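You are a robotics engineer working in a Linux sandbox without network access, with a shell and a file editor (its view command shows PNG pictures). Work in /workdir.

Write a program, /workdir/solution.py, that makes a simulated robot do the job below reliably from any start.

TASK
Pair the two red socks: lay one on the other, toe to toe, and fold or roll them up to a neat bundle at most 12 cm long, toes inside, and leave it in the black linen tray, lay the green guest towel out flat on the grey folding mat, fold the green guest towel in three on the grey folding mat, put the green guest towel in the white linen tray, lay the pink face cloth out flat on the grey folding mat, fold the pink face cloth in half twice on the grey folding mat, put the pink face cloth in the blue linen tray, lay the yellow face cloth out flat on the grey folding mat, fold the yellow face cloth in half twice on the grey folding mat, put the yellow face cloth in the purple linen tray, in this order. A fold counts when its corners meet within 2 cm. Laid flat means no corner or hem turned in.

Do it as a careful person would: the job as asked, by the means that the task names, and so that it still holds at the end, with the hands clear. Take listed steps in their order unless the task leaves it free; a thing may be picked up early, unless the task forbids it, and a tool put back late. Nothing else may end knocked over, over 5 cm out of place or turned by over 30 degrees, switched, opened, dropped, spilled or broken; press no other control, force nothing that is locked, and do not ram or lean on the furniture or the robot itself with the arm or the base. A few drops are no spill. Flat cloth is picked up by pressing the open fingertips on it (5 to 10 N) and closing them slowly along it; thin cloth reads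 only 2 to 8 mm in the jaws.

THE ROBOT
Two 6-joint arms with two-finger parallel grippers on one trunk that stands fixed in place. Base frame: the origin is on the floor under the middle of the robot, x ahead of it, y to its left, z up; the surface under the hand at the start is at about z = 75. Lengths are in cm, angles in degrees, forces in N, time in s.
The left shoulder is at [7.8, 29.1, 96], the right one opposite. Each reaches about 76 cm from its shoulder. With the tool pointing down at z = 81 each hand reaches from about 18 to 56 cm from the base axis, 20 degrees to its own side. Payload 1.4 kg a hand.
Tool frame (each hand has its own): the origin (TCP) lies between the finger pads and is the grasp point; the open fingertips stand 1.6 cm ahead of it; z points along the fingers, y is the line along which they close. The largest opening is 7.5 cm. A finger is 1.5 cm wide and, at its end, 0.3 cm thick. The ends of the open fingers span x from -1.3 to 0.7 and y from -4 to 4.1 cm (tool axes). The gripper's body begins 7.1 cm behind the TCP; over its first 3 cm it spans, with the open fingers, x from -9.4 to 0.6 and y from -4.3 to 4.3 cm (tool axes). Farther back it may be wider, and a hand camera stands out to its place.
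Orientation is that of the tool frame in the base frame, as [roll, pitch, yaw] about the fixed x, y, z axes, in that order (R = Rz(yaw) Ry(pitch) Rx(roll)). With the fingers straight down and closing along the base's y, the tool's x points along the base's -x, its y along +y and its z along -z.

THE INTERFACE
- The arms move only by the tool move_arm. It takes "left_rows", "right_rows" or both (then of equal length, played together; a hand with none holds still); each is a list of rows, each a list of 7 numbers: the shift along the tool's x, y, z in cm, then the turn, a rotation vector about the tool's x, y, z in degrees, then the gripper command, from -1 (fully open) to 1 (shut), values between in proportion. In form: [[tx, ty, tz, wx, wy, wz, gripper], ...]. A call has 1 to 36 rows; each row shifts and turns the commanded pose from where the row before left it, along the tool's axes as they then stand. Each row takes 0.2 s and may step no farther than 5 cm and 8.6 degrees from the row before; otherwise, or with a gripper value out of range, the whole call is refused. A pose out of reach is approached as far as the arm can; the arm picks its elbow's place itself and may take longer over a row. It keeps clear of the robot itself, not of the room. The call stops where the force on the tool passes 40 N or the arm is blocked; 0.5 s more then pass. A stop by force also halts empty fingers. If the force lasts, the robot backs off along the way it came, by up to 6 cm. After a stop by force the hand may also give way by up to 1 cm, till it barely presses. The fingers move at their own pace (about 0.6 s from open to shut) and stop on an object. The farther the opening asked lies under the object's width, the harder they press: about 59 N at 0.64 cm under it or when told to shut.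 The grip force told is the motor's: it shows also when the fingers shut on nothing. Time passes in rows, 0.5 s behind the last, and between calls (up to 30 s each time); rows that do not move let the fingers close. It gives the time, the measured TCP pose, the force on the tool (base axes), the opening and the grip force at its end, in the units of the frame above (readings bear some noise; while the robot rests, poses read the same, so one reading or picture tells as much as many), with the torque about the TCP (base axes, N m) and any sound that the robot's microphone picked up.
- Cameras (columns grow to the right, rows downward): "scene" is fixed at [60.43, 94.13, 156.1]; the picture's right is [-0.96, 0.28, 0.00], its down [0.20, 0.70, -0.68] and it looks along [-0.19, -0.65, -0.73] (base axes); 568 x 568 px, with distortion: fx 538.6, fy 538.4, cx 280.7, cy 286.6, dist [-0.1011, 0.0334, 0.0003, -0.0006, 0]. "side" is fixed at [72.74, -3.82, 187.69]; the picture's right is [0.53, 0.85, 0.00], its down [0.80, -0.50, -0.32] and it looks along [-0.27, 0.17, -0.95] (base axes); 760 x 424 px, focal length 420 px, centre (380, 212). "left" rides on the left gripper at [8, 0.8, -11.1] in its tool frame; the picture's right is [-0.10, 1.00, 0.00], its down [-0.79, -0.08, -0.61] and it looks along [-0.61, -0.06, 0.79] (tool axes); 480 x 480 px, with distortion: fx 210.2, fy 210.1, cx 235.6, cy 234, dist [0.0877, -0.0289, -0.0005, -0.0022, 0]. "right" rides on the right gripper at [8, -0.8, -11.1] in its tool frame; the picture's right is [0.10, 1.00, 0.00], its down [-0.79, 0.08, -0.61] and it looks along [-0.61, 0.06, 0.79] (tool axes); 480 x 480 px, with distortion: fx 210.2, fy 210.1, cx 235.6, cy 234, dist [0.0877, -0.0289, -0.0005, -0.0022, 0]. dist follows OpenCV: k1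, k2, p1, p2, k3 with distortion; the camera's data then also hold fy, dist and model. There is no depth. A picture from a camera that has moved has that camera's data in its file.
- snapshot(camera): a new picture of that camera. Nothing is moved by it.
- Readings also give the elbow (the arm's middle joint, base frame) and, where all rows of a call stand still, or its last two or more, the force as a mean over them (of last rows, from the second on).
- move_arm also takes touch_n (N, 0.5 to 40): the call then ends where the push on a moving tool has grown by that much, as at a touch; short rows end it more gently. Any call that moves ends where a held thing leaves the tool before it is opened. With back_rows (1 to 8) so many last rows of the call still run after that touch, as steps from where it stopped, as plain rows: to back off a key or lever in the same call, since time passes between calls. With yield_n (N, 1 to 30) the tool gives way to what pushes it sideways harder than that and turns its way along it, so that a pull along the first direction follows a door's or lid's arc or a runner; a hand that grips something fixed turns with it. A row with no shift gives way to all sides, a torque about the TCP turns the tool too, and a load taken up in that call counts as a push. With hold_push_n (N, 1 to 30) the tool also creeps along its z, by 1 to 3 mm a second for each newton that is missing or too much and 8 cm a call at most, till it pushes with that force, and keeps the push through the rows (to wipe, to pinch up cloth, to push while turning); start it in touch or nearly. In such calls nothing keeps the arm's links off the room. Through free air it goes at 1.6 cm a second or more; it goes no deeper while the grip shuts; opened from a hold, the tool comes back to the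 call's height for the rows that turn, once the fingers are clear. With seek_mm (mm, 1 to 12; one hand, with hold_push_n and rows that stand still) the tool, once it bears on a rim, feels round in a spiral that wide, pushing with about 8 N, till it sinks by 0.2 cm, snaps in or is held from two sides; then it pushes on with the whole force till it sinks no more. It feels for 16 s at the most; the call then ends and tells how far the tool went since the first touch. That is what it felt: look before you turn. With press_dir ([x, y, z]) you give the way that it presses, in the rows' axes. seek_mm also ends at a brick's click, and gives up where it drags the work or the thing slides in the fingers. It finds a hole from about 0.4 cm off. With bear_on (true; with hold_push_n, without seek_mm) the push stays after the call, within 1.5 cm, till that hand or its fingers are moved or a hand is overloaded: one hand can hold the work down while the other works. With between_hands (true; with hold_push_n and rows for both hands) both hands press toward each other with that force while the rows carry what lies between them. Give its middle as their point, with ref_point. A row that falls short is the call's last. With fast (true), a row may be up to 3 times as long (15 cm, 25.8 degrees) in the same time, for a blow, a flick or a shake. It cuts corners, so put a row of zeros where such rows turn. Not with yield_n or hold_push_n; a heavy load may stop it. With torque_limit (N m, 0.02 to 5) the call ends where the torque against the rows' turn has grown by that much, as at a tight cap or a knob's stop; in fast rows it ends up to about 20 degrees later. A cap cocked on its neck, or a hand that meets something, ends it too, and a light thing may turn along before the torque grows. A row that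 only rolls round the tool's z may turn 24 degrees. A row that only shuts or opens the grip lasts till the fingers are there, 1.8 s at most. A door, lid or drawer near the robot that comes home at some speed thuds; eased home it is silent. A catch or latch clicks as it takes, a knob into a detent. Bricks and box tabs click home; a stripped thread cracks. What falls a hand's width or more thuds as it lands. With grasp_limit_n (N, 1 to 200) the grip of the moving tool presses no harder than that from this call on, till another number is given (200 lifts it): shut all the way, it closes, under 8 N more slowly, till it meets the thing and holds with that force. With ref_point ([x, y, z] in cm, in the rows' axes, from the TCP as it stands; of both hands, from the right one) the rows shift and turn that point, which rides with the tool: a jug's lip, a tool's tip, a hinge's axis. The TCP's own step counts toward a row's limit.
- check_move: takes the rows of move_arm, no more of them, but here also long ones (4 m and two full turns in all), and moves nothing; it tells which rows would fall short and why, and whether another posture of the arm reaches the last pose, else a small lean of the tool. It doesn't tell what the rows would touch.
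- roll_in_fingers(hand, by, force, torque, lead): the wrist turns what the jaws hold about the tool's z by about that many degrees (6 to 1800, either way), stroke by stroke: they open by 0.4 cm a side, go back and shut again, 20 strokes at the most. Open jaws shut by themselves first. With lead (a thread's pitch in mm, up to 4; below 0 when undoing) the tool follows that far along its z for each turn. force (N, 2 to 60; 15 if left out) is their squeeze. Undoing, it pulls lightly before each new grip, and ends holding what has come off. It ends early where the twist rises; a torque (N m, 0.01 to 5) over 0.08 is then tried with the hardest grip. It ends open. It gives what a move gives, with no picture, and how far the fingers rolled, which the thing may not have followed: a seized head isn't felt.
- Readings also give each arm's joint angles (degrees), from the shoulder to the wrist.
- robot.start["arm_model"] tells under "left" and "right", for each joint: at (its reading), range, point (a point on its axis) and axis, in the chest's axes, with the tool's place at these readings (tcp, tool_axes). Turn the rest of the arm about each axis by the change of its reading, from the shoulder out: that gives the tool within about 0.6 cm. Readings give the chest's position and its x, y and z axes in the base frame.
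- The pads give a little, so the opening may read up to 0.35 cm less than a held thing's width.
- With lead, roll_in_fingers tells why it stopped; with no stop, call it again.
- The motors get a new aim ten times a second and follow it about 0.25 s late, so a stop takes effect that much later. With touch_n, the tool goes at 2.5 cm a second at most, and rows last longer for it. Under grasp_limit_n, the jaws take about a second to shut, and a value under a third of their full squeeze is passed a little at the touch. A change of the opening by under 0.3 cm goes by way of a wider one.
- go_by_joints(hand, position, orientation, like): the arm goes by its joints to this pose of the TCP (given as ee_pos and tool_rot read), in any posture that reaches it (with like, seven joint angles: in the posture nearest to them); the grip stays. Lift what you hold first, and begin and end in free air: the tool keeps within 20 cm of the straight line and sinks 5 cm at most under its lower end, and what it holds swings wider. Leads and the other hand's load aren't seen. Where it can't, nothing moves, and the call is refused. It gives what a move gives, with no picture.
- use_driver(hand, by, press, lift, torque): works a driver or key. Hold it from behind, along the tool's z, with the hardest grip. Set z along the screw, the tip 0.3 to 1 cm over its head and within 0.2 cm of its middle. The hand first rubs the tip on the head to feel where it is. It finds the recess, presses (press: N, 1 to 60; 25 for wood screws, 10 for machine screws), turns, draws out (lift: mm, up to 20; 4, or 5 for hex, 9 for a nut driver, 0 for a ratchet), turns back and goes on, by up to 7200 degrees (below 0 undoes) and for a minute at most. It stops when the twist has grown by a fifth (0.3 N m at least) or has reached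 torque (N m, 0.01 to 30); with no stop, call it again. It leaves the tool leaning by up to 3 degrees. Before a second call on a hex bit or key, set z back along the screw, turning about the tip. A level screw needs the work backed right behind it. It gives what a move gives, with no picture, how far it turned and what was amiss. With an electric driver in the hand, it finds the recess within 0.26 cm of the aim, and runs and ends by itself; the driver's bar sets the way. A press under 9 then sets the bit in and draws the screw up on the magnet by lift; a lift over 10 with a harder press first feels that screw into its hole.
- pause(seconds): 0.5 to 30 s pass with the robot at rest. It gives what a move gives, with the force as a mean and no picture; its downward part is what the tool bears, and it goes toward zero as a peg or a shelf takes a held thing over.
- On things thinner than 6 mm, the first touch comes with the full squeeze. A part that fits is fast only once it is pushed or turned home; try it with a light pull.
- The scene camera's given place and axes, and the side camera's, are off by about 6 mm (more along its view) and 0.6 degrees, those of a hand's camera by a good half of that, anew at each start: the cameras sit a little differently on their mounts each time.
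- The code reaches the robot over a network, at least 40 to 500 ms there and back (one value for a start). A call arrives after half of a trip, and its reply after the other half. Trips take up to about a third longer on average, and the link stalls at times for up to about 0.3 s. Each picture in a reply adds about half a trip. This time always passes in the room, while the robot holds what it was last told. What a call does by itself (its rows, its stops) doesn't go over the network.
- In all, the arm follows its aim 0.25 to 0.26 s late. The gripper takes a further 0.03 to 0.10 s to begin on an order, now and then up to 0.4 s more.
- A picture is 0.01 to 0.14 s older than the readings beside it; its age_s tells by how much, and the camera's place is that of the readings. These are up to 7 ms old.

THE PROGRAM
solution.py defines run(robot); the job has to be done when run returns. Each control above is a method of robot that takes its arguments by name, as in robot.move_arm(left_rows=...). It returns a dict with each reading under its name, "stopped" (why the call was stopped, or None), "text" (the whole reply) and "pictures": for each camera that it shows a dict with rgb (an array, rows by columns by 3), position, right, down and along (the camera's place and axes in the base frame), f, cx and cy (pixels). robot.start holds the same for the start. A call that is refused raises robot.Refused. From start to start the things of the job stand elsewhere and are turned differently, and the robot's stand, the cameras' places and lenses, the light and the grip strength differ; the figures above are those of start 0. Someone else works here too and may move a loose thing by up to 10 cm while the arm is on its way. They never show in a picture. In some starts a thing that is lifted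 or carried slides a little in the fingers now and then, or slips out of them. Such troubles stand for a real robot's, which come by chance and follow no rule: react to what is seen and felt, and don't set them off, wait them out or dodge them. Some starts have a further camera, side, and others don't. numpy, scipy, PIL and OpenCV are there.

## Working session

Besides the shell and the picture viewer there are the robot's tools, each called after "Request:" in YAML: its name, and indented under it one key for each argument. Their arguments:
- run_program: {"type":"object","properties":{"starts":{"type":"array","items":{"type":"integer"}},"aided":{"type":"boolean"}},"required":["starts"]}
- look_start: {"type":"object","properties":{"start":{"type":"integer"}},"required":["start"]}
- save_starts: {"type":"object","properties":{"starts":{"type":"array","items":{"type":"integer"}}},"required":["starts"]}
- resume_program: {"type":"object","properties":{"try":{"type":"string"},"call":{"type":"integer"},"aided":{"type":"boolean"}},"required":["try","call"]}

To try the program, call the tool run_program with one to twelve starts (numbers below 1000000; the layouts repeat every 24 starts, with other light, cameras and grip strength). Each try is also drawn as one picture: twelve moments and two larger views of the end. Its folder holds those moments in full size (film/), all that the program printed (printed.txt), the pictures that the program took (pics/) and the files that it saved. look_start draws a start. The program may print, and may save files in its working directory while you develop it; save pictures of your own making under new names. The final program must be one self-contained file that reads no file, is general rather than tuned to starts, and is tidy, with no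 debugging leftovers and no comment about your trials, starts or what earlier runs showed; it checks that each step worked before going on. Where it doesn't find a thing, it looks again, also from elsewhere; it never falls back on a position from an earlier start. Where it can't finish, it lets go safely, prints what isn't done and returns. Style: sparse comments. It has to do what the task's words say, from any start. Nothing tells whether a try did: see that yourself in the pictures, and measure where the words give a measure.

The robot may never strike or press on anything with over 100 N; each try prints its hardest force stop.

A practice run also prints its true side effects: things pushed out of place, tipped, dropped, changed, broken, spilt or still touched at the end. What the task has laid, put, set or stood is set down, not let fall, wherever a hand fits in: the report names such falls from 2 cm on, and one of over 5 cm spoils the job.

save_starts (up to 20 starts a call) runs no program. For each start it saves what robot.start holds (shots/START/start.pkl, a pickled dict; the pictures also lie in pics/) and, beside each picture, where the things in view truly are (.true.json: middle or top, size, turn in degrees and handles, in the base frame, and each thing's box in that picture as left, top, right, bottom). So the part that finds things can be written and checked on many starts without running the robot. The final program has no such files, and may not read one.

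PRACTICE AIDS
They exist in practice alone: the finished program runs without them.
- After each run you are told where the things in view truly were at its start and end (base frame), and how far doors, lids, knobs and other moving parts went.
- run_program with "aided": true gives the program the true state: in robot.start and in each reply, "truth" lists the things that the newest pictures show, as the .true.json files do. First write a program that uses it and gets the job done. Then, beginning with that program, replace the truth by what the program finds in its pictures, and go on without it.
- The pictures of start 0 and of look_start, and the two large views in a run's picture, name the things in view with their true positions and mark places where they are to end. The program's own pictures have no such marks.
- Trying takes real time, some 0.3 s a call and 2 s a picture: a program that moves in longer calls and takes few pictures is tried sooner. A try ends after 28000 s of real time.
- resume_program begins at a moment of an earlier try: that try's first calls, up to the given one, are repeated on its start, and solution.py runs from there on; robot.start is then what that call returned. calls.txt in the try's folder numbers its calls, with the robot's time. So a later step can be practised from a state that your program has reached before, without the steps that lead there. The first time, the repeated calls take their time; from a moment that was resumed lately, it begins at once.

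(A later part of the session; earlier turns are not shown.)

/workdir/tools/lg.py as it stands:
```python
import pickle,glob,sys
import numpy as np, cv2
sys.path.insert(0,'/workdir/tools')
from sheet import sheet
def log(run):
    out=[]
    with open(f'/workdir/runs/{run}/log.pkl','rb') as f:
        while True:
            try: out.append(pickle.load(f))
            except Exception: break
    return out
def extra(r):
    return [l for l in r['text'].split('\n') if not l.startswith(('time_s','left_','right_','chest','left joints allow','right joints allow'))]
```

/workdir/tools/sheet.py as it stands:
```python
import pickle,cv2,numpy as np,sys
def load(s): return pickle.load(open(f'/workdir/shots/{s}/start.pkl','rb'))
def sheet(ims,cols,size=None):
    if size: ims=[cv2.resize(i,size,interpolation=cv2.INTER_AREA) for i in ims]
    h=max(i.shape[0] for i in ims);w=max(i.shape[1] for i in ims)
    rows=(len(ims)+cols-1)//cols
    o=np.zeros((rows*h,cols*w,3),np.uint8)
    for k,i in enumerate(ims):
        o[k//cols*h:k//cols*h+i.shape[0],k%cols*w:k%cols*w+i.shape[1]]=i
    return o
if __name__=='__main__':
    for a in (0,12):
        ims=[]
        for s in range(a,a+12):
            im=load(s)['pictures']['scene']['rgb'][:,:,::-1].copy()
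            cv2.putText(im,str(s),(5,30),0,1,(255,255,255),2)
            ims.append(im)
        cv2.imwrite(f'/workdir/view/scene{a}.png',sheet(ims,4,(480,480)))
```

View /workdir/view/a.png

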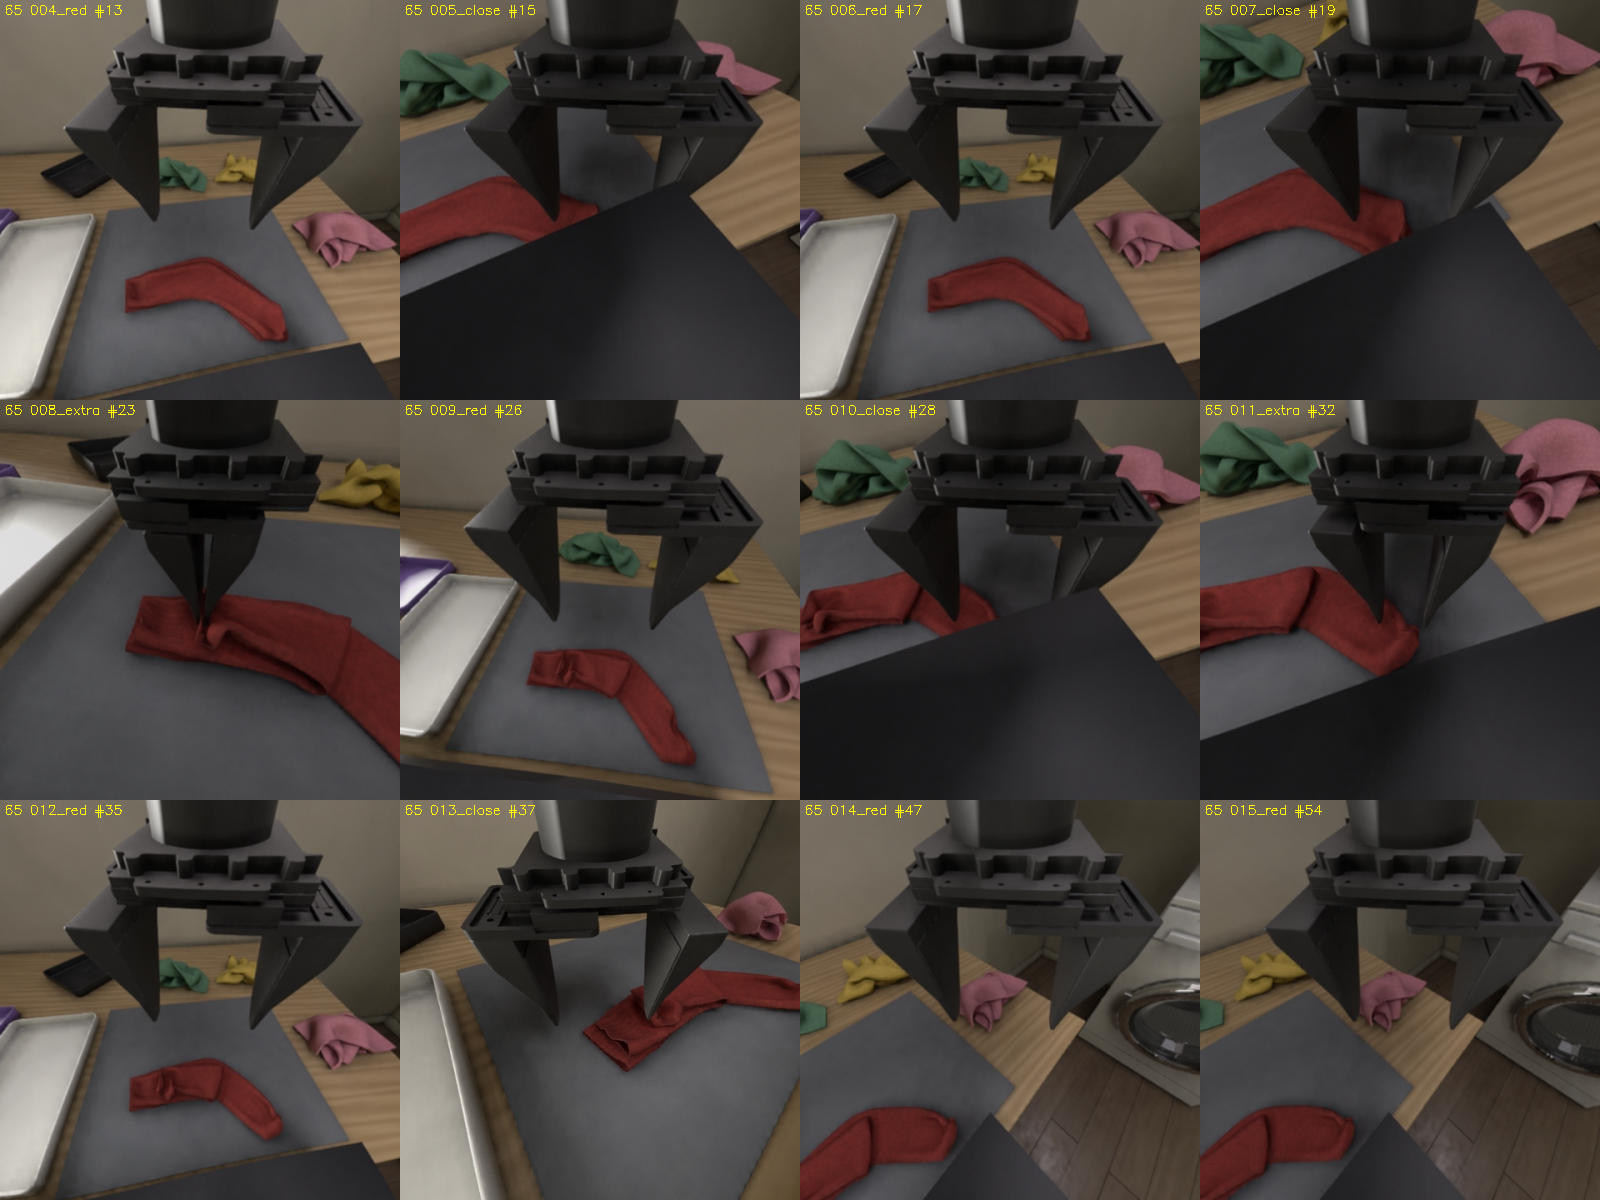

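```bash
cd /workdir; cat > tools/calls.py <<'E'
"""calls.py RUN A B: readings of calls A..B"""
import sys; sys.path.insert(0,'/workdir/tools')
from lg import *
L=log(sys.argv[1]); a,b=int(sys.argv[2]),int(sys.argv[3])
for i in range(a-1,min(b,len(L))):
    name,kw,r,t=L[i]
    if name!='move_arm': print(i+1,name,kw); continue
    print(i+1,'t %.1f real %.0f'%(r['time_s'],t),{k:(len(v) if k.endswith('rows') else v) for k,v in kw.items()},(r['stopped'] or '')[:90],[e[:120] for e in extra(r) if 'stopped' not in e and 'stops so' not in e])
    for h in('left','right'):
        if h+'_rows' in kw:
            R=np.array(kw[h+'_rows'])
            print('     ',h,r[h+'_ee_pos'],r[h+'_tool_rot'],'F',r[h+'_contact_force'],'gap',r[h+'_finger_gap'],r[h+'_gripper_force'],'sum',np.round(R[:,:3].sum(0),1),'g',np.round(R[[0,-1],6],2))
E
python tools/calls.py 009_start65 19 22;python tools/calls.py 009_start65 27 46
```

```text
19 snapshot {'camera': 'right'}
20 t 30.6 real 140 {'right_rows': 4}  []
      right [20.26, -40.13, 77.38] [172.6, -14.1, 155.9] F [2.2, -1.1, 11.5] gap 4.16 0.1 sum [-1.4 -0.3  3.4] g [-0.12 -0.12]
21 t 33.0 real 205 {'right_rows': 6, 'hold_push_n': 7.0}  []
      right [20.21, -39.68, 77.38] [171.3, -14.6, 155.5] F [1.1, -1.5, 8.0] gap 0.23 55.0 sum [0. 0. 0.] g [-0.12  1.  ]
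22 t 36.4 real 338 {'right_rows': 14}  []
      right [28.67, -19.95, 78.66] [-178.4, -1.0, -175.6] F [0.3, -2.0, 1.3] gap 0.22 54.8 sum [-3.8 22.  -1.6] g [1. 1.]
27 t 42.0 real 448 {'right_rows': 7, 'fast': True}  []
      right [19.59, -39.54, 80.95] [172.9, -7.1, 160.1] F [0.9, 0.8, 0.1] gap 7.51 0.0 sum [  5.  -14.6  16. ] g [-1. -1.]
28 snapshot {'camera': 'right'}
29 t 43.5 real 464 {'right_rows': 4}  []
      right [22.07, -38.87, 77.91] [172.9, -7.6, 160.2] F [-1.3, 0.0, 5.8] gap 4.19 0.1 sum [-2.5  1.2  3.5] g [-0.12 -0.12]
30 t 55.0 real 789 {'right_rows': 6, 'hold_push_n': 7.0}  []
      right [22.06, -38.86, 77.83] [173.0, -7.5, 160.2] F [-0.8, -0.6, 5.5] gap 2.76 55.2 sum [0. 0. 0.] g [-0.12  1.  ]
31 t 56.2 real 821 {'right_rows': 11} stopped in row 4 (right hand): the force on the tool passed its limit at 40 N (the reading []
      right [22.54, -38.56, 78.21] [173.1, -6.8, 161.8] F [0.0, -2.9, -3.4] gap 3.39 0.1 sum [-2.5 19.  -0.9] g [1. 1.]
32 snapshot {'camera': 'right'}
33 t 59.4 real 873 {'right_rows': 4}  []
      right [22.82, -38.47, 83.47] [173.8, -6.2, 162.5] F [-1.3, -0.1, 0.6] gap 6.37 0.1 sum [ 0.6  0.6 -5. ] g [-0.7 -0.7]
34 t 61.2 real 875 {'right_rows': 6, 'fast': True}  []
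      right [24.49, -26.61, 101.07] [-179.3, 5.7, 167.3] F [0.8, 0.2, -0.4] gap 7.49 0.0 sum [  2.3  12.9 -17.2] g [-1. -1.]
35 snapshot {'camera': 'right'}
36 t 64.6 real 882 {'left_rows': 13, 'right_rows': 13, 'fast': True}  []
      left [29.56, -14.75, 80.68] [-173.7, 5.8, 149.7] F [0.2, -0.1, 0.0] gap 7.49 0.0 sum [  4.4 -77.4  20.4] g [-1. -1.]
      right [18.58, -47.86, 97.59] [-180.0, 0.4, 127.2] F [0.0, 0.8, -0.7] gap 7.49 0.1 sum [ -6.3 -22.3   4.4] g [-1. -1.]
37 snapshot {'camera': 'left'}
38 t 66.2 real 908 {'left_rows': 4}  []
      left [29.77, -14.37, 78.27] [-173.4, 5.1, 150.1] F [2.5, -4.6, 1.9] gap 4.01 0.1 sum [0.3 0.9 3.1] g [-0.07 -0.07]
39 t 74.6 real 1231 {'left_rows': 6, 'hold_push_n': 7.0}  []
      left [29.7, -14.4, 77.95] [-173.5, 5.1, 150.1] F [-1.3, 2.4, 4.3] gap 2.29 52.1 sum [0. 0. 0.] g [-0.07  1.  ]
40 t 75.7 real 1271 {'left_rows': 18} stopped in row 3 (left hand): the force on the tool passed its limit at 40 N (the readings []
      left [29.88, -14.44, 78.32] [-173.2, 5.4, 150.2] F [-3.5, 5.5, 0.6] gap 2.82 17.8 sum [ 2.7 -9.9  3.4] g [1. 1.]
41 t 79.9 real 1438 {'left_rows': 4} stopped in row 4 (left hand): the force on the tool passed its limit at 40 N (the readings []
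      left [29.89, -14.45, 78.43] [-173.3, 5.5, 150.2] F [-5.2, 8.0, -1.8] gap 5.85 0.0 sum [-0.4 -0.6 -4.9] g [-0.55 -0.55]
42 t 81.2 real 1478 {'left_rows': 14, 'right_rows': 14, 'fast': True} stopped in row 4 (left hand): the force on the tool passed its limit at 40 N (the readings []
      left [31.78, -13.41, 78.73] [-173.2, 5.6, 152.5] F [-6.1, 5.2, -4.5] gap 7.01 0.1 sum [  6.   75.7 -24.7] g [-1. -1.]
      right [18.98, -47.55, 97.66] [-179.8, 0.6, 128.5] F [-0.1, -3.6, 0.7] gap 7.49 0.1 sum [ 7.1 20.8 -8.3] g [-1. -1.]
43 snapshot {'camera': 'right'}
44 t 82.6 real 1537 {'left_rows': 13, 'right_rows': 13, 'fast': True} stopped in row 4 (left hand): the force on the tool passed its limit at 40 N (the readings []
      left [32.81, -12.73, 79.1] [-172.9, 5.7, 153.8] F [1.1, 0.3, -3.0] gap 7.3 0.1 sum [  6.9  74.1 -24.4] g [-1. -1.]
      right [19.39, -47.28, 97.64] [-179.6, 0.5, 129.8] F [0.6, 1.4, -0.5] gap 7.49 0.1 sum [ 7.7 25.9 -4. ] g [-1. -1.]
45 snapshot {'camera': 'right'}
46 t 84.0 real 1589 {'left_rows': 13, 'right_rows': 13, 'fast': True} stopped in row 3 (left hand): the force on the tool passed its limit at 40 N (the readings []
      left [31.48, -13.48, 78.76] [-172.8, 5.3, 152.1] F [-6.2, 4.6, -2.9] gap 7.43 0.0 sum [  7.2  73.  -24.2] g [-1. -1.]
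      right [18.91, -47.61, 97.63] [-179.3, 0.5, 128.4] F [-2.6, -2.4, -0.2] gap 7.49 0.1 sum [ 7.8 25.4 -4. ] g [-1. -1.]
```

```bash
cd /workdir; sed -n 3,30p runs/009_start48/say.txt | cut -c1-170; python tools/calls.py 009_start48 27 36;  python tools/calls.py 009_start60 47 52; python tools/calls.py 009_start49 168 178
```

```text
[#4 5/10] SOCKS look 183.88 28.72 [19.5,18.8,17.0,16.9,18.6]
[#4 5/11] stack 0.91 [47.3,8.9] [30.0,2.7]
[#6 9/16] close left [0.0,0.1] 0.0 yaw/lean 14.42 4.0
[#7 9/17] close right [-0.1,0.3] 0.0 yaw/lean -36.93 4.0
[#8 11/21] down [43.4,23.7,75.5] [0.7,0.1,0.5] [38.3,-2.7,75.6] [0.4,-0.7,0.3]
[#9 18/93] shut [43.5,23.2,75.4] [1.2,-0.2,7.8] 0.21 59.2 [38.6,-2.0,75.5] [0.9,-0.5,7.5] 0.29 11.0
[#13 26/149] SOCKS look 194.12 29.12 [1.6,1.7,0.9,1.5,0.6]
[#15 28/154] close left [-0.3,0.0] 0.009999999776482582 yaw/lean -25.09 15.21
[#16 30/159] down [19.9,-8.7,76.1] [0.3,1.2,5.5]
[#17 32/214] shut [19.8,-8.2,76.1] [1.8,-0.5,6.9] 0.24 59.0
[#18 36/352] over [0.3,-0.9,-0.0] [-0.8,-0.1,0.8] 0.22
[#22 39/429] SOCKS fold 178.12 27.54 [22.8,1.2,1.3,1.6,4.6]
[#24 42/482] close right [-0.3,0.0] 0.009999999776482582 yaw/lean -20.04 21.8
[#25 44/504] down [19.0,-8.2,75.9] [0.7,-0.8,0.5]
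[#26 46/563] shut [19.3,-7.3,75.7] [2.0,0.6,5.2] 0.21 59.0
[#27 49/665]    ! stopped in row 12 (right hand): the arm was blocked; the commanded pose is now the measured one
[#27 49/665] over [-10.3,-16.4,11.0] [0.3,2.0,1.1] 0.21
[#29 50/695]    ! right hand out of reach: row 2 (row 2: joint 4 at its end (1 is at the shoulder); short by 1.1 cm and 8.0 degrees)
[#30 51/709]    ! right hand out of reach: row 1 (row 1: joint 4 at its end (1 is at the shoulder); short by 3.5 cm and 9.0 degrees)
[#31 52/724]    ! right hand out of reach: row 1 (row 1: joint 4 at its end (1 is at the shoulder); short by 5.0 cm and 8.0 degrees)
[#32 53/742]    ! right hand out of reach: row 1 (row 1: joint 4 at its end (1 is at the shoulder); short by 1.9 cm and 10.0 degrees)
[#33 54/755]    ! right hand out of reach: row 1 (row 1: joint 4 at its end (1 is at the shoulder); short by 4.8 cm and 24.0 degrees)
[#34 55/769]    ! right hand out of reach: row 1 (row 1: joint 4 at its end (1 is at the shoulder); short by 8.1 cm and 25.0 degrees)
[#35 56/782]    ! right hand out of reach: row 1 (row 1: joint 4 at its end (1 is at the shoulder); short by 10.6 cm and 25.0 degrees)
[#36 56/791]    ! right hand out of reach: row 1 (row 1: joint 4 at its end (1 is at the shoulder); short by 12.0 cm and 25.0 degrees)
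[#37 57/802]    ! right hand out of reach: row 1 (row 1: joint 4 at its end (1 is at the shoulder); short by 12.6 cm and 25.0 degrees)
[#38 58/812]    ! right hand out of reach: row 1 (row 1: joint 4 at its end (1 is at the shoulder); short by 12.7 cm and 25.0 degrees)
[#40 59/827]    ! right hand out of reach: row 1 (row 1: joint 4 at its end (1 is at the shoulder); short by 4.6 cm and 6.0 degrees)
27 t 49.2 real 665 {'right_rows': 14} stopped in row 12 (right hand): the arm was blocked; the commanded pose is now the measure []
      right [18.15, -4.42, 89.14] [-151.2, -18.6, 175.8] F [0.3, 2.0, 1.1] gap 0.21 58.9 sum [-4.2 20.6 -1.8] g [1. 1.]
28 snapshot {'camera': 'right'}
29 t 50.5 real 695 {'right_rows': 4}  ['right hand out of reach, approached as far as the arm can: row 2 (row 2: joint 4 at its end (1 is at the shoulder); shor']
      right [18.37, -4.1, 88.68] [-152.4, -17.5, 175.7] F [0.8, 0.8, 0.4] gap 3.22 0.1 sum [ 1.7 -2.2 -4.3] g [0.14 0.14]
30 t 51.3 real 709 {'right_rows': 2}  ['right hand out of reach, approached as far as the arm can: row 1 (row 1: joint 4 at its end (1 is at the shoulder); shor']
      right [18.39, -4.07, 88.65] [-152.5, -17.5, 175.7] F [0.0, 0.1, 0.3] gap 3.22 0.0 sum [ 2.1 -2.8 -4.4] g [0.14 0.14]
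31 t 52.1 real 724 {'right_rows': 1}  ['right hand out of reach, approached as far as the arm can: row 1 (row 1: joint 4 at its end (1 is at the shoulder); shor']
      right [18.39, -4.06, 88.65] [-152.5, -17.5, 175.7] F [-0.7, 0.5, 0.8] gap 3.22 0.0 sum [ 1.9 -2.7 -3.7] g [0.14 0.14]
32 t 53.4 real 742 {'right_rows': 7, 'fast': True}  ['right hand out of reach, approached as far as the arm can: row 1 (row 1: joint 4 at its end (1 is at the shoulder); shor']
      right [18.41, -4.03, 88.63] [-152.6, -17.4, 175.7] F [0.5, 0.4, 0.3] gap 7.46 0.1 sum [ -3.2   5.9 -10.9] g [-1. -1.]
33 t 54.1 real 755 {'right_rows': 6, 'fast': True}  ['right hand out of reach, approached as far as the arm can: row 1 (row 1: joint 4 at its end (1 is at the shoulder); shor']
      right [18.41, -4.03, 88.63] [-152.6, -17.4, 175.7] F [-0.4, 0.5, 0.5] gap 7.46 0.0 sum [ -3.2   5.5 -11.1] g [-1. -1.]
34 t 54.9 real 769 {'right_rows': 5, 'fast': True}  ['right hand out of reach, approached as far as the arm can: row 1 (row 1: joint 4 at its end (1 is at the shoulder); shor']
      right [18.41, -4.02, 88.63] [-152.6, -17.4, 175.7] F [-0.7, 0.5, -0.7] gap 7.46 0.1 sum [ -3.4   4.2 -11.5] g [-1. -1.]
35 t 55.7 real 782 {'right_rows': 4, 'fast': True}  ['right hand out of reach, approached as far as the arm can: row 1 (row 1: joint 4 at its end (1 is at the shoulder); shor']
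      right [18.41, -4.02, 88.63] [-152.6, -17.4, 175.7] F [0.3, 0.1, 0.3] gap 7.46 0.0 sum [ -3.5   2.9 -11.8] g [-1. -1.]
36 t 56.4 real 791 {'right_rows': 3, 'fast': True}  ['right hand out of reach, approached as far as the arm can: row 1 (row 1: joint 4 at its end (1 is at the shoulder); shor']
      right [18.42, -4.02, 88.63] [-152.6, -17.4, 175.7] F [0.0, 0.2, 0.2] gap 7.46 0.1 sum [ -3.5   2.3 -12. ] g [-1. -1.]
47 snapshot {'camera': 'scene'}
48 t 102.8 real 1087 {'left_rows': 4}  []
      left [64.1, 56.02, 77.94] [-169.8, 38.1, -154.0] F [0.3, 0.2, 1.8] gap 1.19 48.8 sum [7.8 0.4 8.7] g [1. 1.]
49 t 104.9 real 1155 {'left_rows': 4} stopped in row 4 (left hand): the force on the tool passed its limit at 40 N (the readings []
      left [62.37, 55.15, 78.19] [-168.8, 37.0, -152.6] F [0.2, 0.6, -0.5] gap 6.12 0.0 sum [-2.7 -1.2 -6.6] g [-0.65 -0.65]
50 t 106.6 real 1219 {'left_rows': 7, 'fast': True} stopped in row 4 (left hand): the force on the tool passed its limit at 40 N (the readings []
      left [58.9, 52.53, 81.53] [-173.8, 26.3, -151.3] F [2.0, 0.5, 0.0] gap 7.49 0.1 sum [ -1.3  -4.5 -27.7] g [-1. -1.]
51 snapshot {'camera': 'left'}
52 t 109.6 real 1312 {'left_rows': 6, 'fast': True}  []
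      left [49.78, 50.65, 103.21] [-178.4, 24.9, -149.5] F [0.4, 0.0, 0.2] gap 7.49 0.1 sum [ -1.6   1.3 -23.4] g [-1. -1.]
168 t 336.6 real 1656 {'left_rows': 4, 'right_rows': 4}  []
      left [47.6, 2.38, 78.24] [-178.7, 8.4, 105.7] F [-2.2, 1.3, 0.6] gap 3.54 0.0 sum [-0.5 -1.4  3.9] g [0.04 0.04]
      right [42.47, -15.23, 77.12] [-174.0, 1.7, 125.4] F [-0.3, -0.8, 3.7] gap 3.55 0.1 sum [1.1 1.6 3.7] g [0.04 0.04]
169 t 339.5 real 1672 {'left_rows': 6, 'right_rows': 6, 'hold_push_n': 7.0}  []
      left [47.16, 2.18, 77.43] [-177.7, 8.6, 105.9] F [0.8, -0.6, 6.7] gap 0.51 51.8 sum [0. 0. 0.] g [0.04 1.  ]
      right [42.74, -14.86, 76.9] [-174.8, 1.3, 125.2] F [-0.1, -0.8, 8.3] gap 0.19 52.2 sum [0. 0. 0.] g [0.04 1.  ]
170 t 342.9 real 1696 {'left_rows': 13, 'right_rows': 13}  []
      left [49.64, 6.87, 102.77] [174.1, -19.7, 34.8] F [1.4, -1.0, 1.0] gap 0.44 51.4 sum [  4.9   1.4 -25.3] g [1. 1.]
      right [49.48, -9.74, 101.49] [159.3, 4.2, 142.9] F [-1.3, -0.2, -1.5] gap 0.19 51.8 sum [ -0.6  11.  -23.6] g [1. 1.]
171 t 345.2 real 1726 {'left_rows': 8, 'right_rows': 8, 'touch_n': 5.0} stopped in row 4 (left hand): the force on the tool changed by as much as was asked; the c []
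      left [49.87, 8.79, 102.51] [163.8, -9.4, 47.3] F [-0.8, -0.1, -0.6] gap 0.44 51.7 sum [ 5.9 -5.4  0.2] g [1. 1.]
      right [49.56, -11.17, 101.91] [163.1, 7.3, 142.8] F [-1.6, 0.9, -0.6] gap 0.19 52.2 sum [-4.3 -5.7 -1.1] g [1. 1.]
172 t 347.4 real 1796 {'left_rows': 16, 'right_rows': 16} stopped in row 8 (right hand): the force on the tool passed its limit at 43 N (the reading []
      left [46.84, 7.78, 97.87] [167.8, -8.1, 47.9] F [0.2, 0.2, -1.7] gap 0.44 52.3 sum [-20.  -16.9  22.5] g [1. 1.]
      right [48.68, -9.67, 98.04] [163.4, 12.2, 138.4] F [-2.1, -2.4, 4.6] gap 0.18 52.0 sum [ 20.9 -15.3  22.5] g [1. 1.]
173 t 349.8 real 1845 {'left_rows': 4, 'right_rows': 4} stopped in row 4 (right hand): the force on the tool passed its limit at 40 N (the reading []
      left [46.57, 7.75, 101.69] [164.6, -3.1, 48.0] F [-0.1, 0.2, 1.4] gap 3.45 0.1 sum [ 0.9  0.8 -4.8] g [0.08 0.08]
      right [47.26, -9.86, 100.76] [166.3, 11.0, 140.1] F [4.0, 1.6, 2.4] gap 3.17 0.1 sum [-1.4  1.7 -4.4] g [0.15 0.15]
174 t 351.2 real 1869 {'left_rows': 11, 'right_rows': 11, 'fast': True} stopped in row 4 (right hand): the force on the tool passed its limit at 40 N (the reading []
      left [43.93, 8.07, 101.7] [163.3, -0.1, 72.1] F [-2.1, 2.8, -1.8] gap 7.44 0.1 sum [ -2.2 -18.9  -6.7] g [-1. -1.]
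      right [47.19, -16.47, 99.83] [164.6, 10.4, 143.5] F [-1.2, -0.7, -1.7] gap 7.49 0.1 sum [ -6.9 -49.5   1.7] g [-1. -1.]
175 snapshot {'camera': 'left'}
176 t 353.0 real 1896 {'left_rows': 12, 'right_rows': 12, 'fast': True} stopped in row 3 (left hand): the force on the tool passed its limit at 40 N (the readings []
      left [43.87, 10.0, 101.19] [163.6, 5.1, 80.8] F [-3.1, -1.1, -0.3] gap 7.44 0.1 sum [49.9 11.3  3. ] g [-1. -1.]
      right [46.23, -22.77, 99.67] [166.4, 10.2, 141.7] F [-3.4, -6.6, 0.0] gap 7.49 0.1 sum [ -1.  -44.6  -1.4] g [-1. -1.]
177 t 355.3 real 1932 {'left_rows': 8, 'right_rows': 8, 'fast': True}  []
      left [42.1, 7.07, 101.42] [177.5, 15.1, 147.1] F [-0.9, 0.7, 0.0] gap 7.44 0.0 sum [-2.6 -3.1 -0.3] g [-1. -1.]
      right [19.95, -45.52, 96.13] [-179.7, -1.5, 127.1] F [1.0, -0.1, 0.2] gap 7.49 0.0 sum [  2.4 -38.9  -1.5] g [-1. -1.]
178 snapshot {'camera': 'left'}
```

```bash
cd /workdir/runs; for s in 48 49 50 51 52 53 57 58 59 60 67; do echo == $s; awk '/DONE socks|FAILED/{print; exit} {print}' 009_start$s/say.txt | grep -E "SOCKS|shut|DONE|FAILED|! " | sed -E 's/\(the readings.*//' | awk '/ ! /{n++; if(n>2) next} {print}' | sed -E 's/\[[-0-9.,]+\] \[[-0-9.,]+\] ([0-9.]+) [0-9.]+/g\1/g' | cut -c1-95 | head -26; done
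```

```text
== 48
[#4 5/10] SOCKS look 183.88 28.72 [19.5,18.8,17.0,16.9,18.6]
[#9 18/93] shut g0.21 g0.29
[#13 26/149] SOCKS look 194.12 29.12 [1.6,1.7,0.9,1.5,0.6]
[#17 32/214] shut g0.24
[#22 39/429] SOCKS fold 178.12 27.54 [22.8,1.2,1.3,1.6,4.6]
[#26 46/563] shut g0.21
[#27 49/665]    ! stopped in row 12 (right hand): the arm was blocked; the commanded pose is no
[#29 50/695]    ! right hand out of reach: row 2 (row 2: joint 4 at its end (1 is at the should
[#48 65/949] SOCKS fold 151.8 26.29 [23.2,3.5,1.0,1.5,6.4]
[#53 70/1055] SOCKS fold 157.28 28.11 [24.2,3.5,1.0,1.6,6.3]
[#57 81/1385] shut g0.38
[#61 86/1518] SOCKS look 208.92 40.88 [24.9,4.3,1.8,2.7,7.1]
[#67 92/1597] SOCKS look 198.48 36.22 [24.9,5.2,2.7,3.1,7.7]
[#70 95/1638] SOCKS look 219.04 39.14 [24.5,5.3,2.3,3.2,7.8]
[#74 100/1649] SOCKS look 214.36 38.96 [24.4,5.3,2.3,3.2,7.8]
[#78 104/1656] SOCKS look 215.76 39.13 [24.4,5.3,2.3,3.2,7.8]
[#82 108/1664] SOCKS look 214.6 39.03 [24.4,5.3,2.3,3.2,7.8]
[#86 112/1672] SOCKS look 216.76 39.15 [24.4,5.3,2.3,3.2,7.8]
[#90 117/1678] SOCKS look 214.16 39.04 [24.4,5.3,2.3,3.2,7.8]
[#94 121/1686] SOCKS look 215.36 39.1 [24.4,5.3,2.3,3.2,7.8]
[#98 125/1693] SOCKS look 215.72 39.12 [24.4,5.3,2.3,3.2,7.8]
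[#102 130/1700] SOCKS look 215.4 39.11 [24.4,5.3,2.3,3.2,7.8]
[#106 134/1707] SOCKS look 214.44 39.15 [24.4,5.3,2.3,3.2,7.8]
[#108 136/1710] FAILED Traceback (most recent call last):
== 49
[#4 6/13] SOCKS look 183.72 28.67 [17.1,17.4,18.4,18.5,17.5]
[#9 19/81] shut g0.24 g0.24
[#13 27/136] SOCKS look 193.64 28.75 [1.1,1.7,0.8,1.8,0.7]
[#17 35/171] shut g0.24
[#22 42/242] SOCKS fold 108.24 17.13 [2.0,1.2,1.0,1.7,1.8]
[#26 53/300] shut g0.38
[#31 59/348] SOCKS fold 70.84 9.46 [1.9,1.2,0.8,1.7,3.0]
[#37 70/424] shut g1.52
[#44 81/595] SOCKS stowed 82.12 12.35 [1.8,1.4,0.6,1.9,2.8]
[#53 92/629] SOCKS look 87.76 12.61 [1.8,1.5,0.6,1.8,2.8]
[#57 98/648] SOCKS look 64.84 10.9 [1.8,1.7,0.6,1.9,2.8]
[#61 104/668] SOCKS look 97.56 14.61 [1.7,1.6,0.6,1.8,2.7]
[#65 110/680] SOCKS look 105.08 15.25 [1.7,1.6,0.6,1.8,2.7]
[#69 116/704] SOCKS look 109.2 15.64 [1.7,1.5,0.7,1.5,2.9]
[#73 123/726] SOCKS look 99.04 14.4 [1.7,1.5,0.7,1.6,2.9]
[#77 130/746] SOCKS look 118.16 16.41 [1.7,1.6,0.8,1.6,2.9]
[#81 137/774] SOCKS look 97.72 14.65 [1.7,1.2,0.7,1.6,3.0]
[#85 148/885] shut g0.34
[#89 160/976] SOCKS look 127.16 20.38 [1.8,1.2,2.2,2.7,1.8]
[#93 172/1038] shut g0.28
[#97 181/1072] SOCKS look 145.84 26.28 [7.9,20.1,24.3,23.7,15.6]
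[#101 194/1099] shut g0.26
[#107 208/1133] SOCKS look 119.56 25.45 [22.1,20.9,17.9,18.1,19.3]
[#111 218/1183] shut g0.4
[#115 229/1225] SOCKS look 136.32 25.18 [12.6,21.6,20.1,18.8,18.3]
[#119 240/1280] shut g0.35
== 50
[#4 6/10] SOCKS look 182.4 28.81 [19.0,16.9,14.3,14.8,17.2]
[#9 15/48] shut g0.21 g0.24
[#13 24/138] SOCKS look 186.2 28.55 [1.4,1.5,0.6,1.4,0.5]
[#17 31/172] shut g0.2
[#22 39/256] SOCKS fold 115.8 17.18 [3.0,0.8,0.6,1.4,1.8]
[#26 46/297] shut g0.23
[#31 53/347] SOCKS fold 74.08 9.74 [2.6,0.6,0.4,1.4,2.6]
[#37 65/409] shut g1.31
[#44 75/619] SOCKS stowed 86.28 11.61 [2.0,1.2,0.7,1.3,2.4]
[#44 75/619] DONE socks
== 51
[#2 3/8] SOCKS look 183.96 28.7 [15.2,15.4,15.5,15.5,15.4]
[#7 11/43] shut g0.2 g0.21
[#11 20/122] SOCKS look 192.36 28.71 [1.4,1.4,1.5,1.6,0.8]
[#15 26/152] shut g0.27
[#20 34/245] SOCKS fold 108.04 16.22 [2.5,2.0,1.5,1.7,2.3]
[#24 40/275] shut g0.17
[#29 46/311] SOCKS fold 65.72 9.28 [2.9,1.6,1.1,1.5,3.5]
[#35 61/457] shut g1.38
[#42 71/672] SOCKS stowed 78.36 12.86 [2.4,1.7,1.1,1.5,3.1]
[#46 83/840] shut g0.37
[#50 94/1046] SOCKS look 180.12 27.05 [1.2,7.2,6.8,5.5,1.7]
[#54 100/1068] shut g0.34
[#60 112/1140] SOCKS look 203.64 30.39 [3.7,3.6,4.1,2.5,2.7]
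[#64 124/1189] shut g0.35
[#69 131/1225] SOCKS fold 180.4 27.57 [2.4,4.4,27.0,21.2,3.7]
[#73 142/1288] shut g0.38
[#77 152/1341] SOCKS look 163.12 27.34 [13.5,17.7,21.6,21.8,15.6]
[#81 163/1381] shut g0.4
[#87 175/1420] SOCKS look 163.52 27.34 [17.8,10.7,8.6,15.0,17.5]
[#91 186/1461] shut g0.31
[#95 195/1505] SOCKS look 162.44 27.46 [29.0,9.1,30.4,28.4,15.8]
[#99 202/1526] shut g0.29
[#103 211/1565] SOCKS look 164.0 27.51 [13.2,11.4,11.3,15.3,11.2]
[#107 218/1606] shut g0.37
[#111 227/1663] SOCKS look 163.64 27.45 [32.0,13.0,22.4,20.7,17.4]
[#115 233/1678] shut g0.28
== 52
[#2 3/6] SOCKS look 180.24 28.46 [20.3,17.9,14.7,15.1,18.1]
[#7 12/40] shut g0.24 g0.22
[#11 20/99] SOCKS look 199.6 28.69 [2.4,1.4,0.8,1.5,0.9]
[#15 26/134] shut g0.24
[#20 33/219] SOCKS fold 116.12 16.08 [2.8,1.5,1.2,1.7,2.2]
[#24 40/255] shut g0.19
[#29 45/310] SOCKS fold 72.48 9.18 [1.8,1.2,1.0,1.6,3.2]
[#35 56/369] shut g1.36
[#42 66/543] SOCKS stowed 81.48 11.01 [1.3,1.8,0.5,1.7,3.3]
[#42 66/543] DONE socks
== 53
[#4 5/10] SOCKS look 185.2 28.94 [17.7,16.1,13.5,13.7,16.0]
[#9 14/51] shut g0.23 g0.2
[#13 22/130] SOCKS look 204.12 28.47 [1.8,1.1,1.0,1.7,1.2]
[#17 28/167] shut g0.22
[#22 35/254] SOCKS fold 122.04 17.58 [2.8,0.9,1.2,1.7,2.5]
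[#26 46/325] shut g0.45
[#31 52/373] SOCKS fold 67.84 8.73 [2.2,2.1,0.6,1.6,3.1]
[#37 61/500] shut g1.47
[#44 71/676] SOCKS stowed 75.76 11.08 [2.3,1.6,1.0,0.9,2.9]
[#44 71/676] DONE socks
== 57
[#2 3/6] SOCKS look 183.28 28.78 [18.9,17.0,14.5,14.8,17.3]
[#7 11/37] shut g0.21 g0.21
[#11 19/97] SOCKS look 199.04 29.08 [1.2,2.3,1.0,1.5,1.2]
[#15 25/133] shut g0.23
[#20 32/190] SOCKS fold 186.48 27.57 [25.3,1.9,1.6,1.4,4.5]
[#24 38/213] shut g0.19
[#29 45/254] SOCKS fold 119.0 18.28 [5.5,1.9,1.7,1.4,3.7]
[#33 51/290] shut g0.19
[#38 57/334] SOCKS fold 77.44 9.5 [4.6,1.8,1.6,1.2,2.8]
[#44 67/398] shut g1.31
[#51 76/654] SOCKS stowed 83.84 11.27 [4.5,2.3,1.5,1.5,2.5]
[#51 76/654] DONE socks
== 58
[#4 5/13] SOCKS look 184.0 28.73 [16.3,15.5,14.0,14.3,15.6]
[#9 17/91] shut g0.25 g0.3
[#13 25/133] SOCKS look 187.84 28.69 [1.3,1.6,1.1,1.1,0.6]
[#17 31/159] shut g0.26
[#24 40/224] SOCKS fold 104.6 17.05 [1.1,1.2,1.2,1.2,2.0]
[#28 46/258] shut g0.18
[#33 52/302] SOCKS fold 69.4 9.76 [1.7,1.1,0.8,1.3,2.8]
[#39 61/393] shut g1.5
[#46 71/561] SOCKS stowed 78.36 12.64 [1.7,1.7,1.1,1.2,2.9]
[#50 78/617] shut g0.0
[#56 86/641] SOCKS look 83.0 12.12 [2.0,1.3,1.1,1.3,2.8]
[#60 92/674]    ! left hand out of reach: row 6 (row 6: the arm is stretched; short by 0.0 cm a
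[#60 92/674] shut g0.01
[#63 96/689] SOCKS look 105.96 14.99 [2.1,1.4,1.0,1.2,2.8]
[#67 104/782] shut g0.21
[#71 115/948] SOCKS look 148.0 22.16 [9.6,1.5,0.8,1.3,3.6]
[#75 131/1037] shut g0.46
[#81 147/1102] SOCKS look 185.68 27.98 [28.1,3.4,0.9,1.3,7.7]
[#81 147/1102] FAILED 2 if len(pieces) == 2 else 1.45) for piece in pieces]
== 59
[#2 3/7] SOCKS look 184.56 28.66 [19.3,17.0,13.5,13.9,17.0]
[#7 10/44] shut g0.21 g0.2
[#11 19/106] SOCKS look 193.08 29.08 [1.4,1.4,1.2,1.6,0.7]
[#15 26/133] shut g0.21
[#20 32/220] SOCKS fold 115.84 17.3 [3.4,1.4,1.5,1.8,2.9]
[#24 40/259] shut g0.2
[#29 46/298] SOCKS fold 72.12 9.06 [3.5,1.3,1.3,1.6,4.0]
[#35 54/345] shut g1.46
[#42 64/565] SOCKS stowed 78.64 12.04 [3.2,1.8,0.5,1.2,3.8]
[#46 70/619] shut g0.25
[#50 81/689] SOCKS look 194.88 27.84 [10.9,14.4,16.3,9.4,6.2]
[#50 81/689] FAILED 2 if len(pieces) == 2 else 1.45) for piece in pieces]
== 60
[#2 4/8] SOCKS look 181.12 28.62 [15.7,16.0,16.3,16.3,16.0]
[#7 15/69] shut g0.24 g0.2
[#11 24/204] SOCKS look 190.36 28.62 [1.6,1.8,1.2,1.5,0.9]
[#15 33/239] shut g0.2
[#20 42/307] SOCKS fold 177.56 27.58 [22.9,1.3,1.2,1.5,3.3]
[#24 51/339] shut g0.16
[#29 59/403] SOCKS fold 109.56 18.07 [4.3,1.3,1.2,1.5,1.8]
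[#33 72/468] shut g0.63
[#38 80/542] SOCKS fold 62.08 9.12 [2.6,1.7,1.1,1.2,1.9]
[#44 94/628] shut g1.36
[#49 105/1155]    ! stopped in row 4 (left hand): the force on the tool passed its limit at 40 
[#50 107/1219]    ! stopped in row 4 (left hand): the force on the tool passed its limit at 40 
[#53 110/1313] SOCKS stowed 69.2 12.2 [2.6,1.6,0.9,1.3,1.7]
[#57 118/1637] shut g0.92
[#64 129/1963] SOCKS look 77.84 11.79 [2.1,2.4,1.3,1.3,2.3]
[#68 138/2222] shut g1.2
[#76 148/2524] SOCKS look 165.0 16.72 [1.9,2.7,1.2,1.0,2.1]
[#84 158/2738] SOCKS look 150.36 15.82 [1.8,2.8,1.2,1.1,2.1]
[#91 167/2991] SOCKS look 126.6 14.94 [1.7,2.4,1.2,1.1,2.1]
[#98 176/3199] SOCKS look 115.8 13.73 [1.7,2.2,1.2,1.1,2.1]
[#103 183/3326] SOCKS look 115.36 12.9 [1.7,2.2,1.2,1.1,2.1]
[#107 193/3469] shut g0.81
[#111 206/3548] SOCKS look 87.2 11.52 [1.7,2.2,1.1,0.9,2.1]
== 67
[#2 4/8] SOCKS look 180.0 28.59 [15.7,15.4,14.7,14.7,15.3]
[#7 16/90] shut g0.5 g0.22
[#11 24/137] SOCKS look 193.8 29.17 [1.8,1.8,0.7,1.4,0.6]
[#15 30/165] shut g0.29
[#22 39/232] SOCKS fold 106.76 16.45 [2.8,1.3,0.7,1.5,1.9]
[#26 45/273] shut g0.2
[#31 51/313] SOCKS fold 63.48 8.45 [2.4,0.9,0.5,1.4,3.3]
[#37 62/427] shut g1.53
[#44 72/598] SOCKS stowed 78.24 11.01 [2.3,1.3,1.0,1.4,3.1]
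[#44 72/598] DONE socks
```

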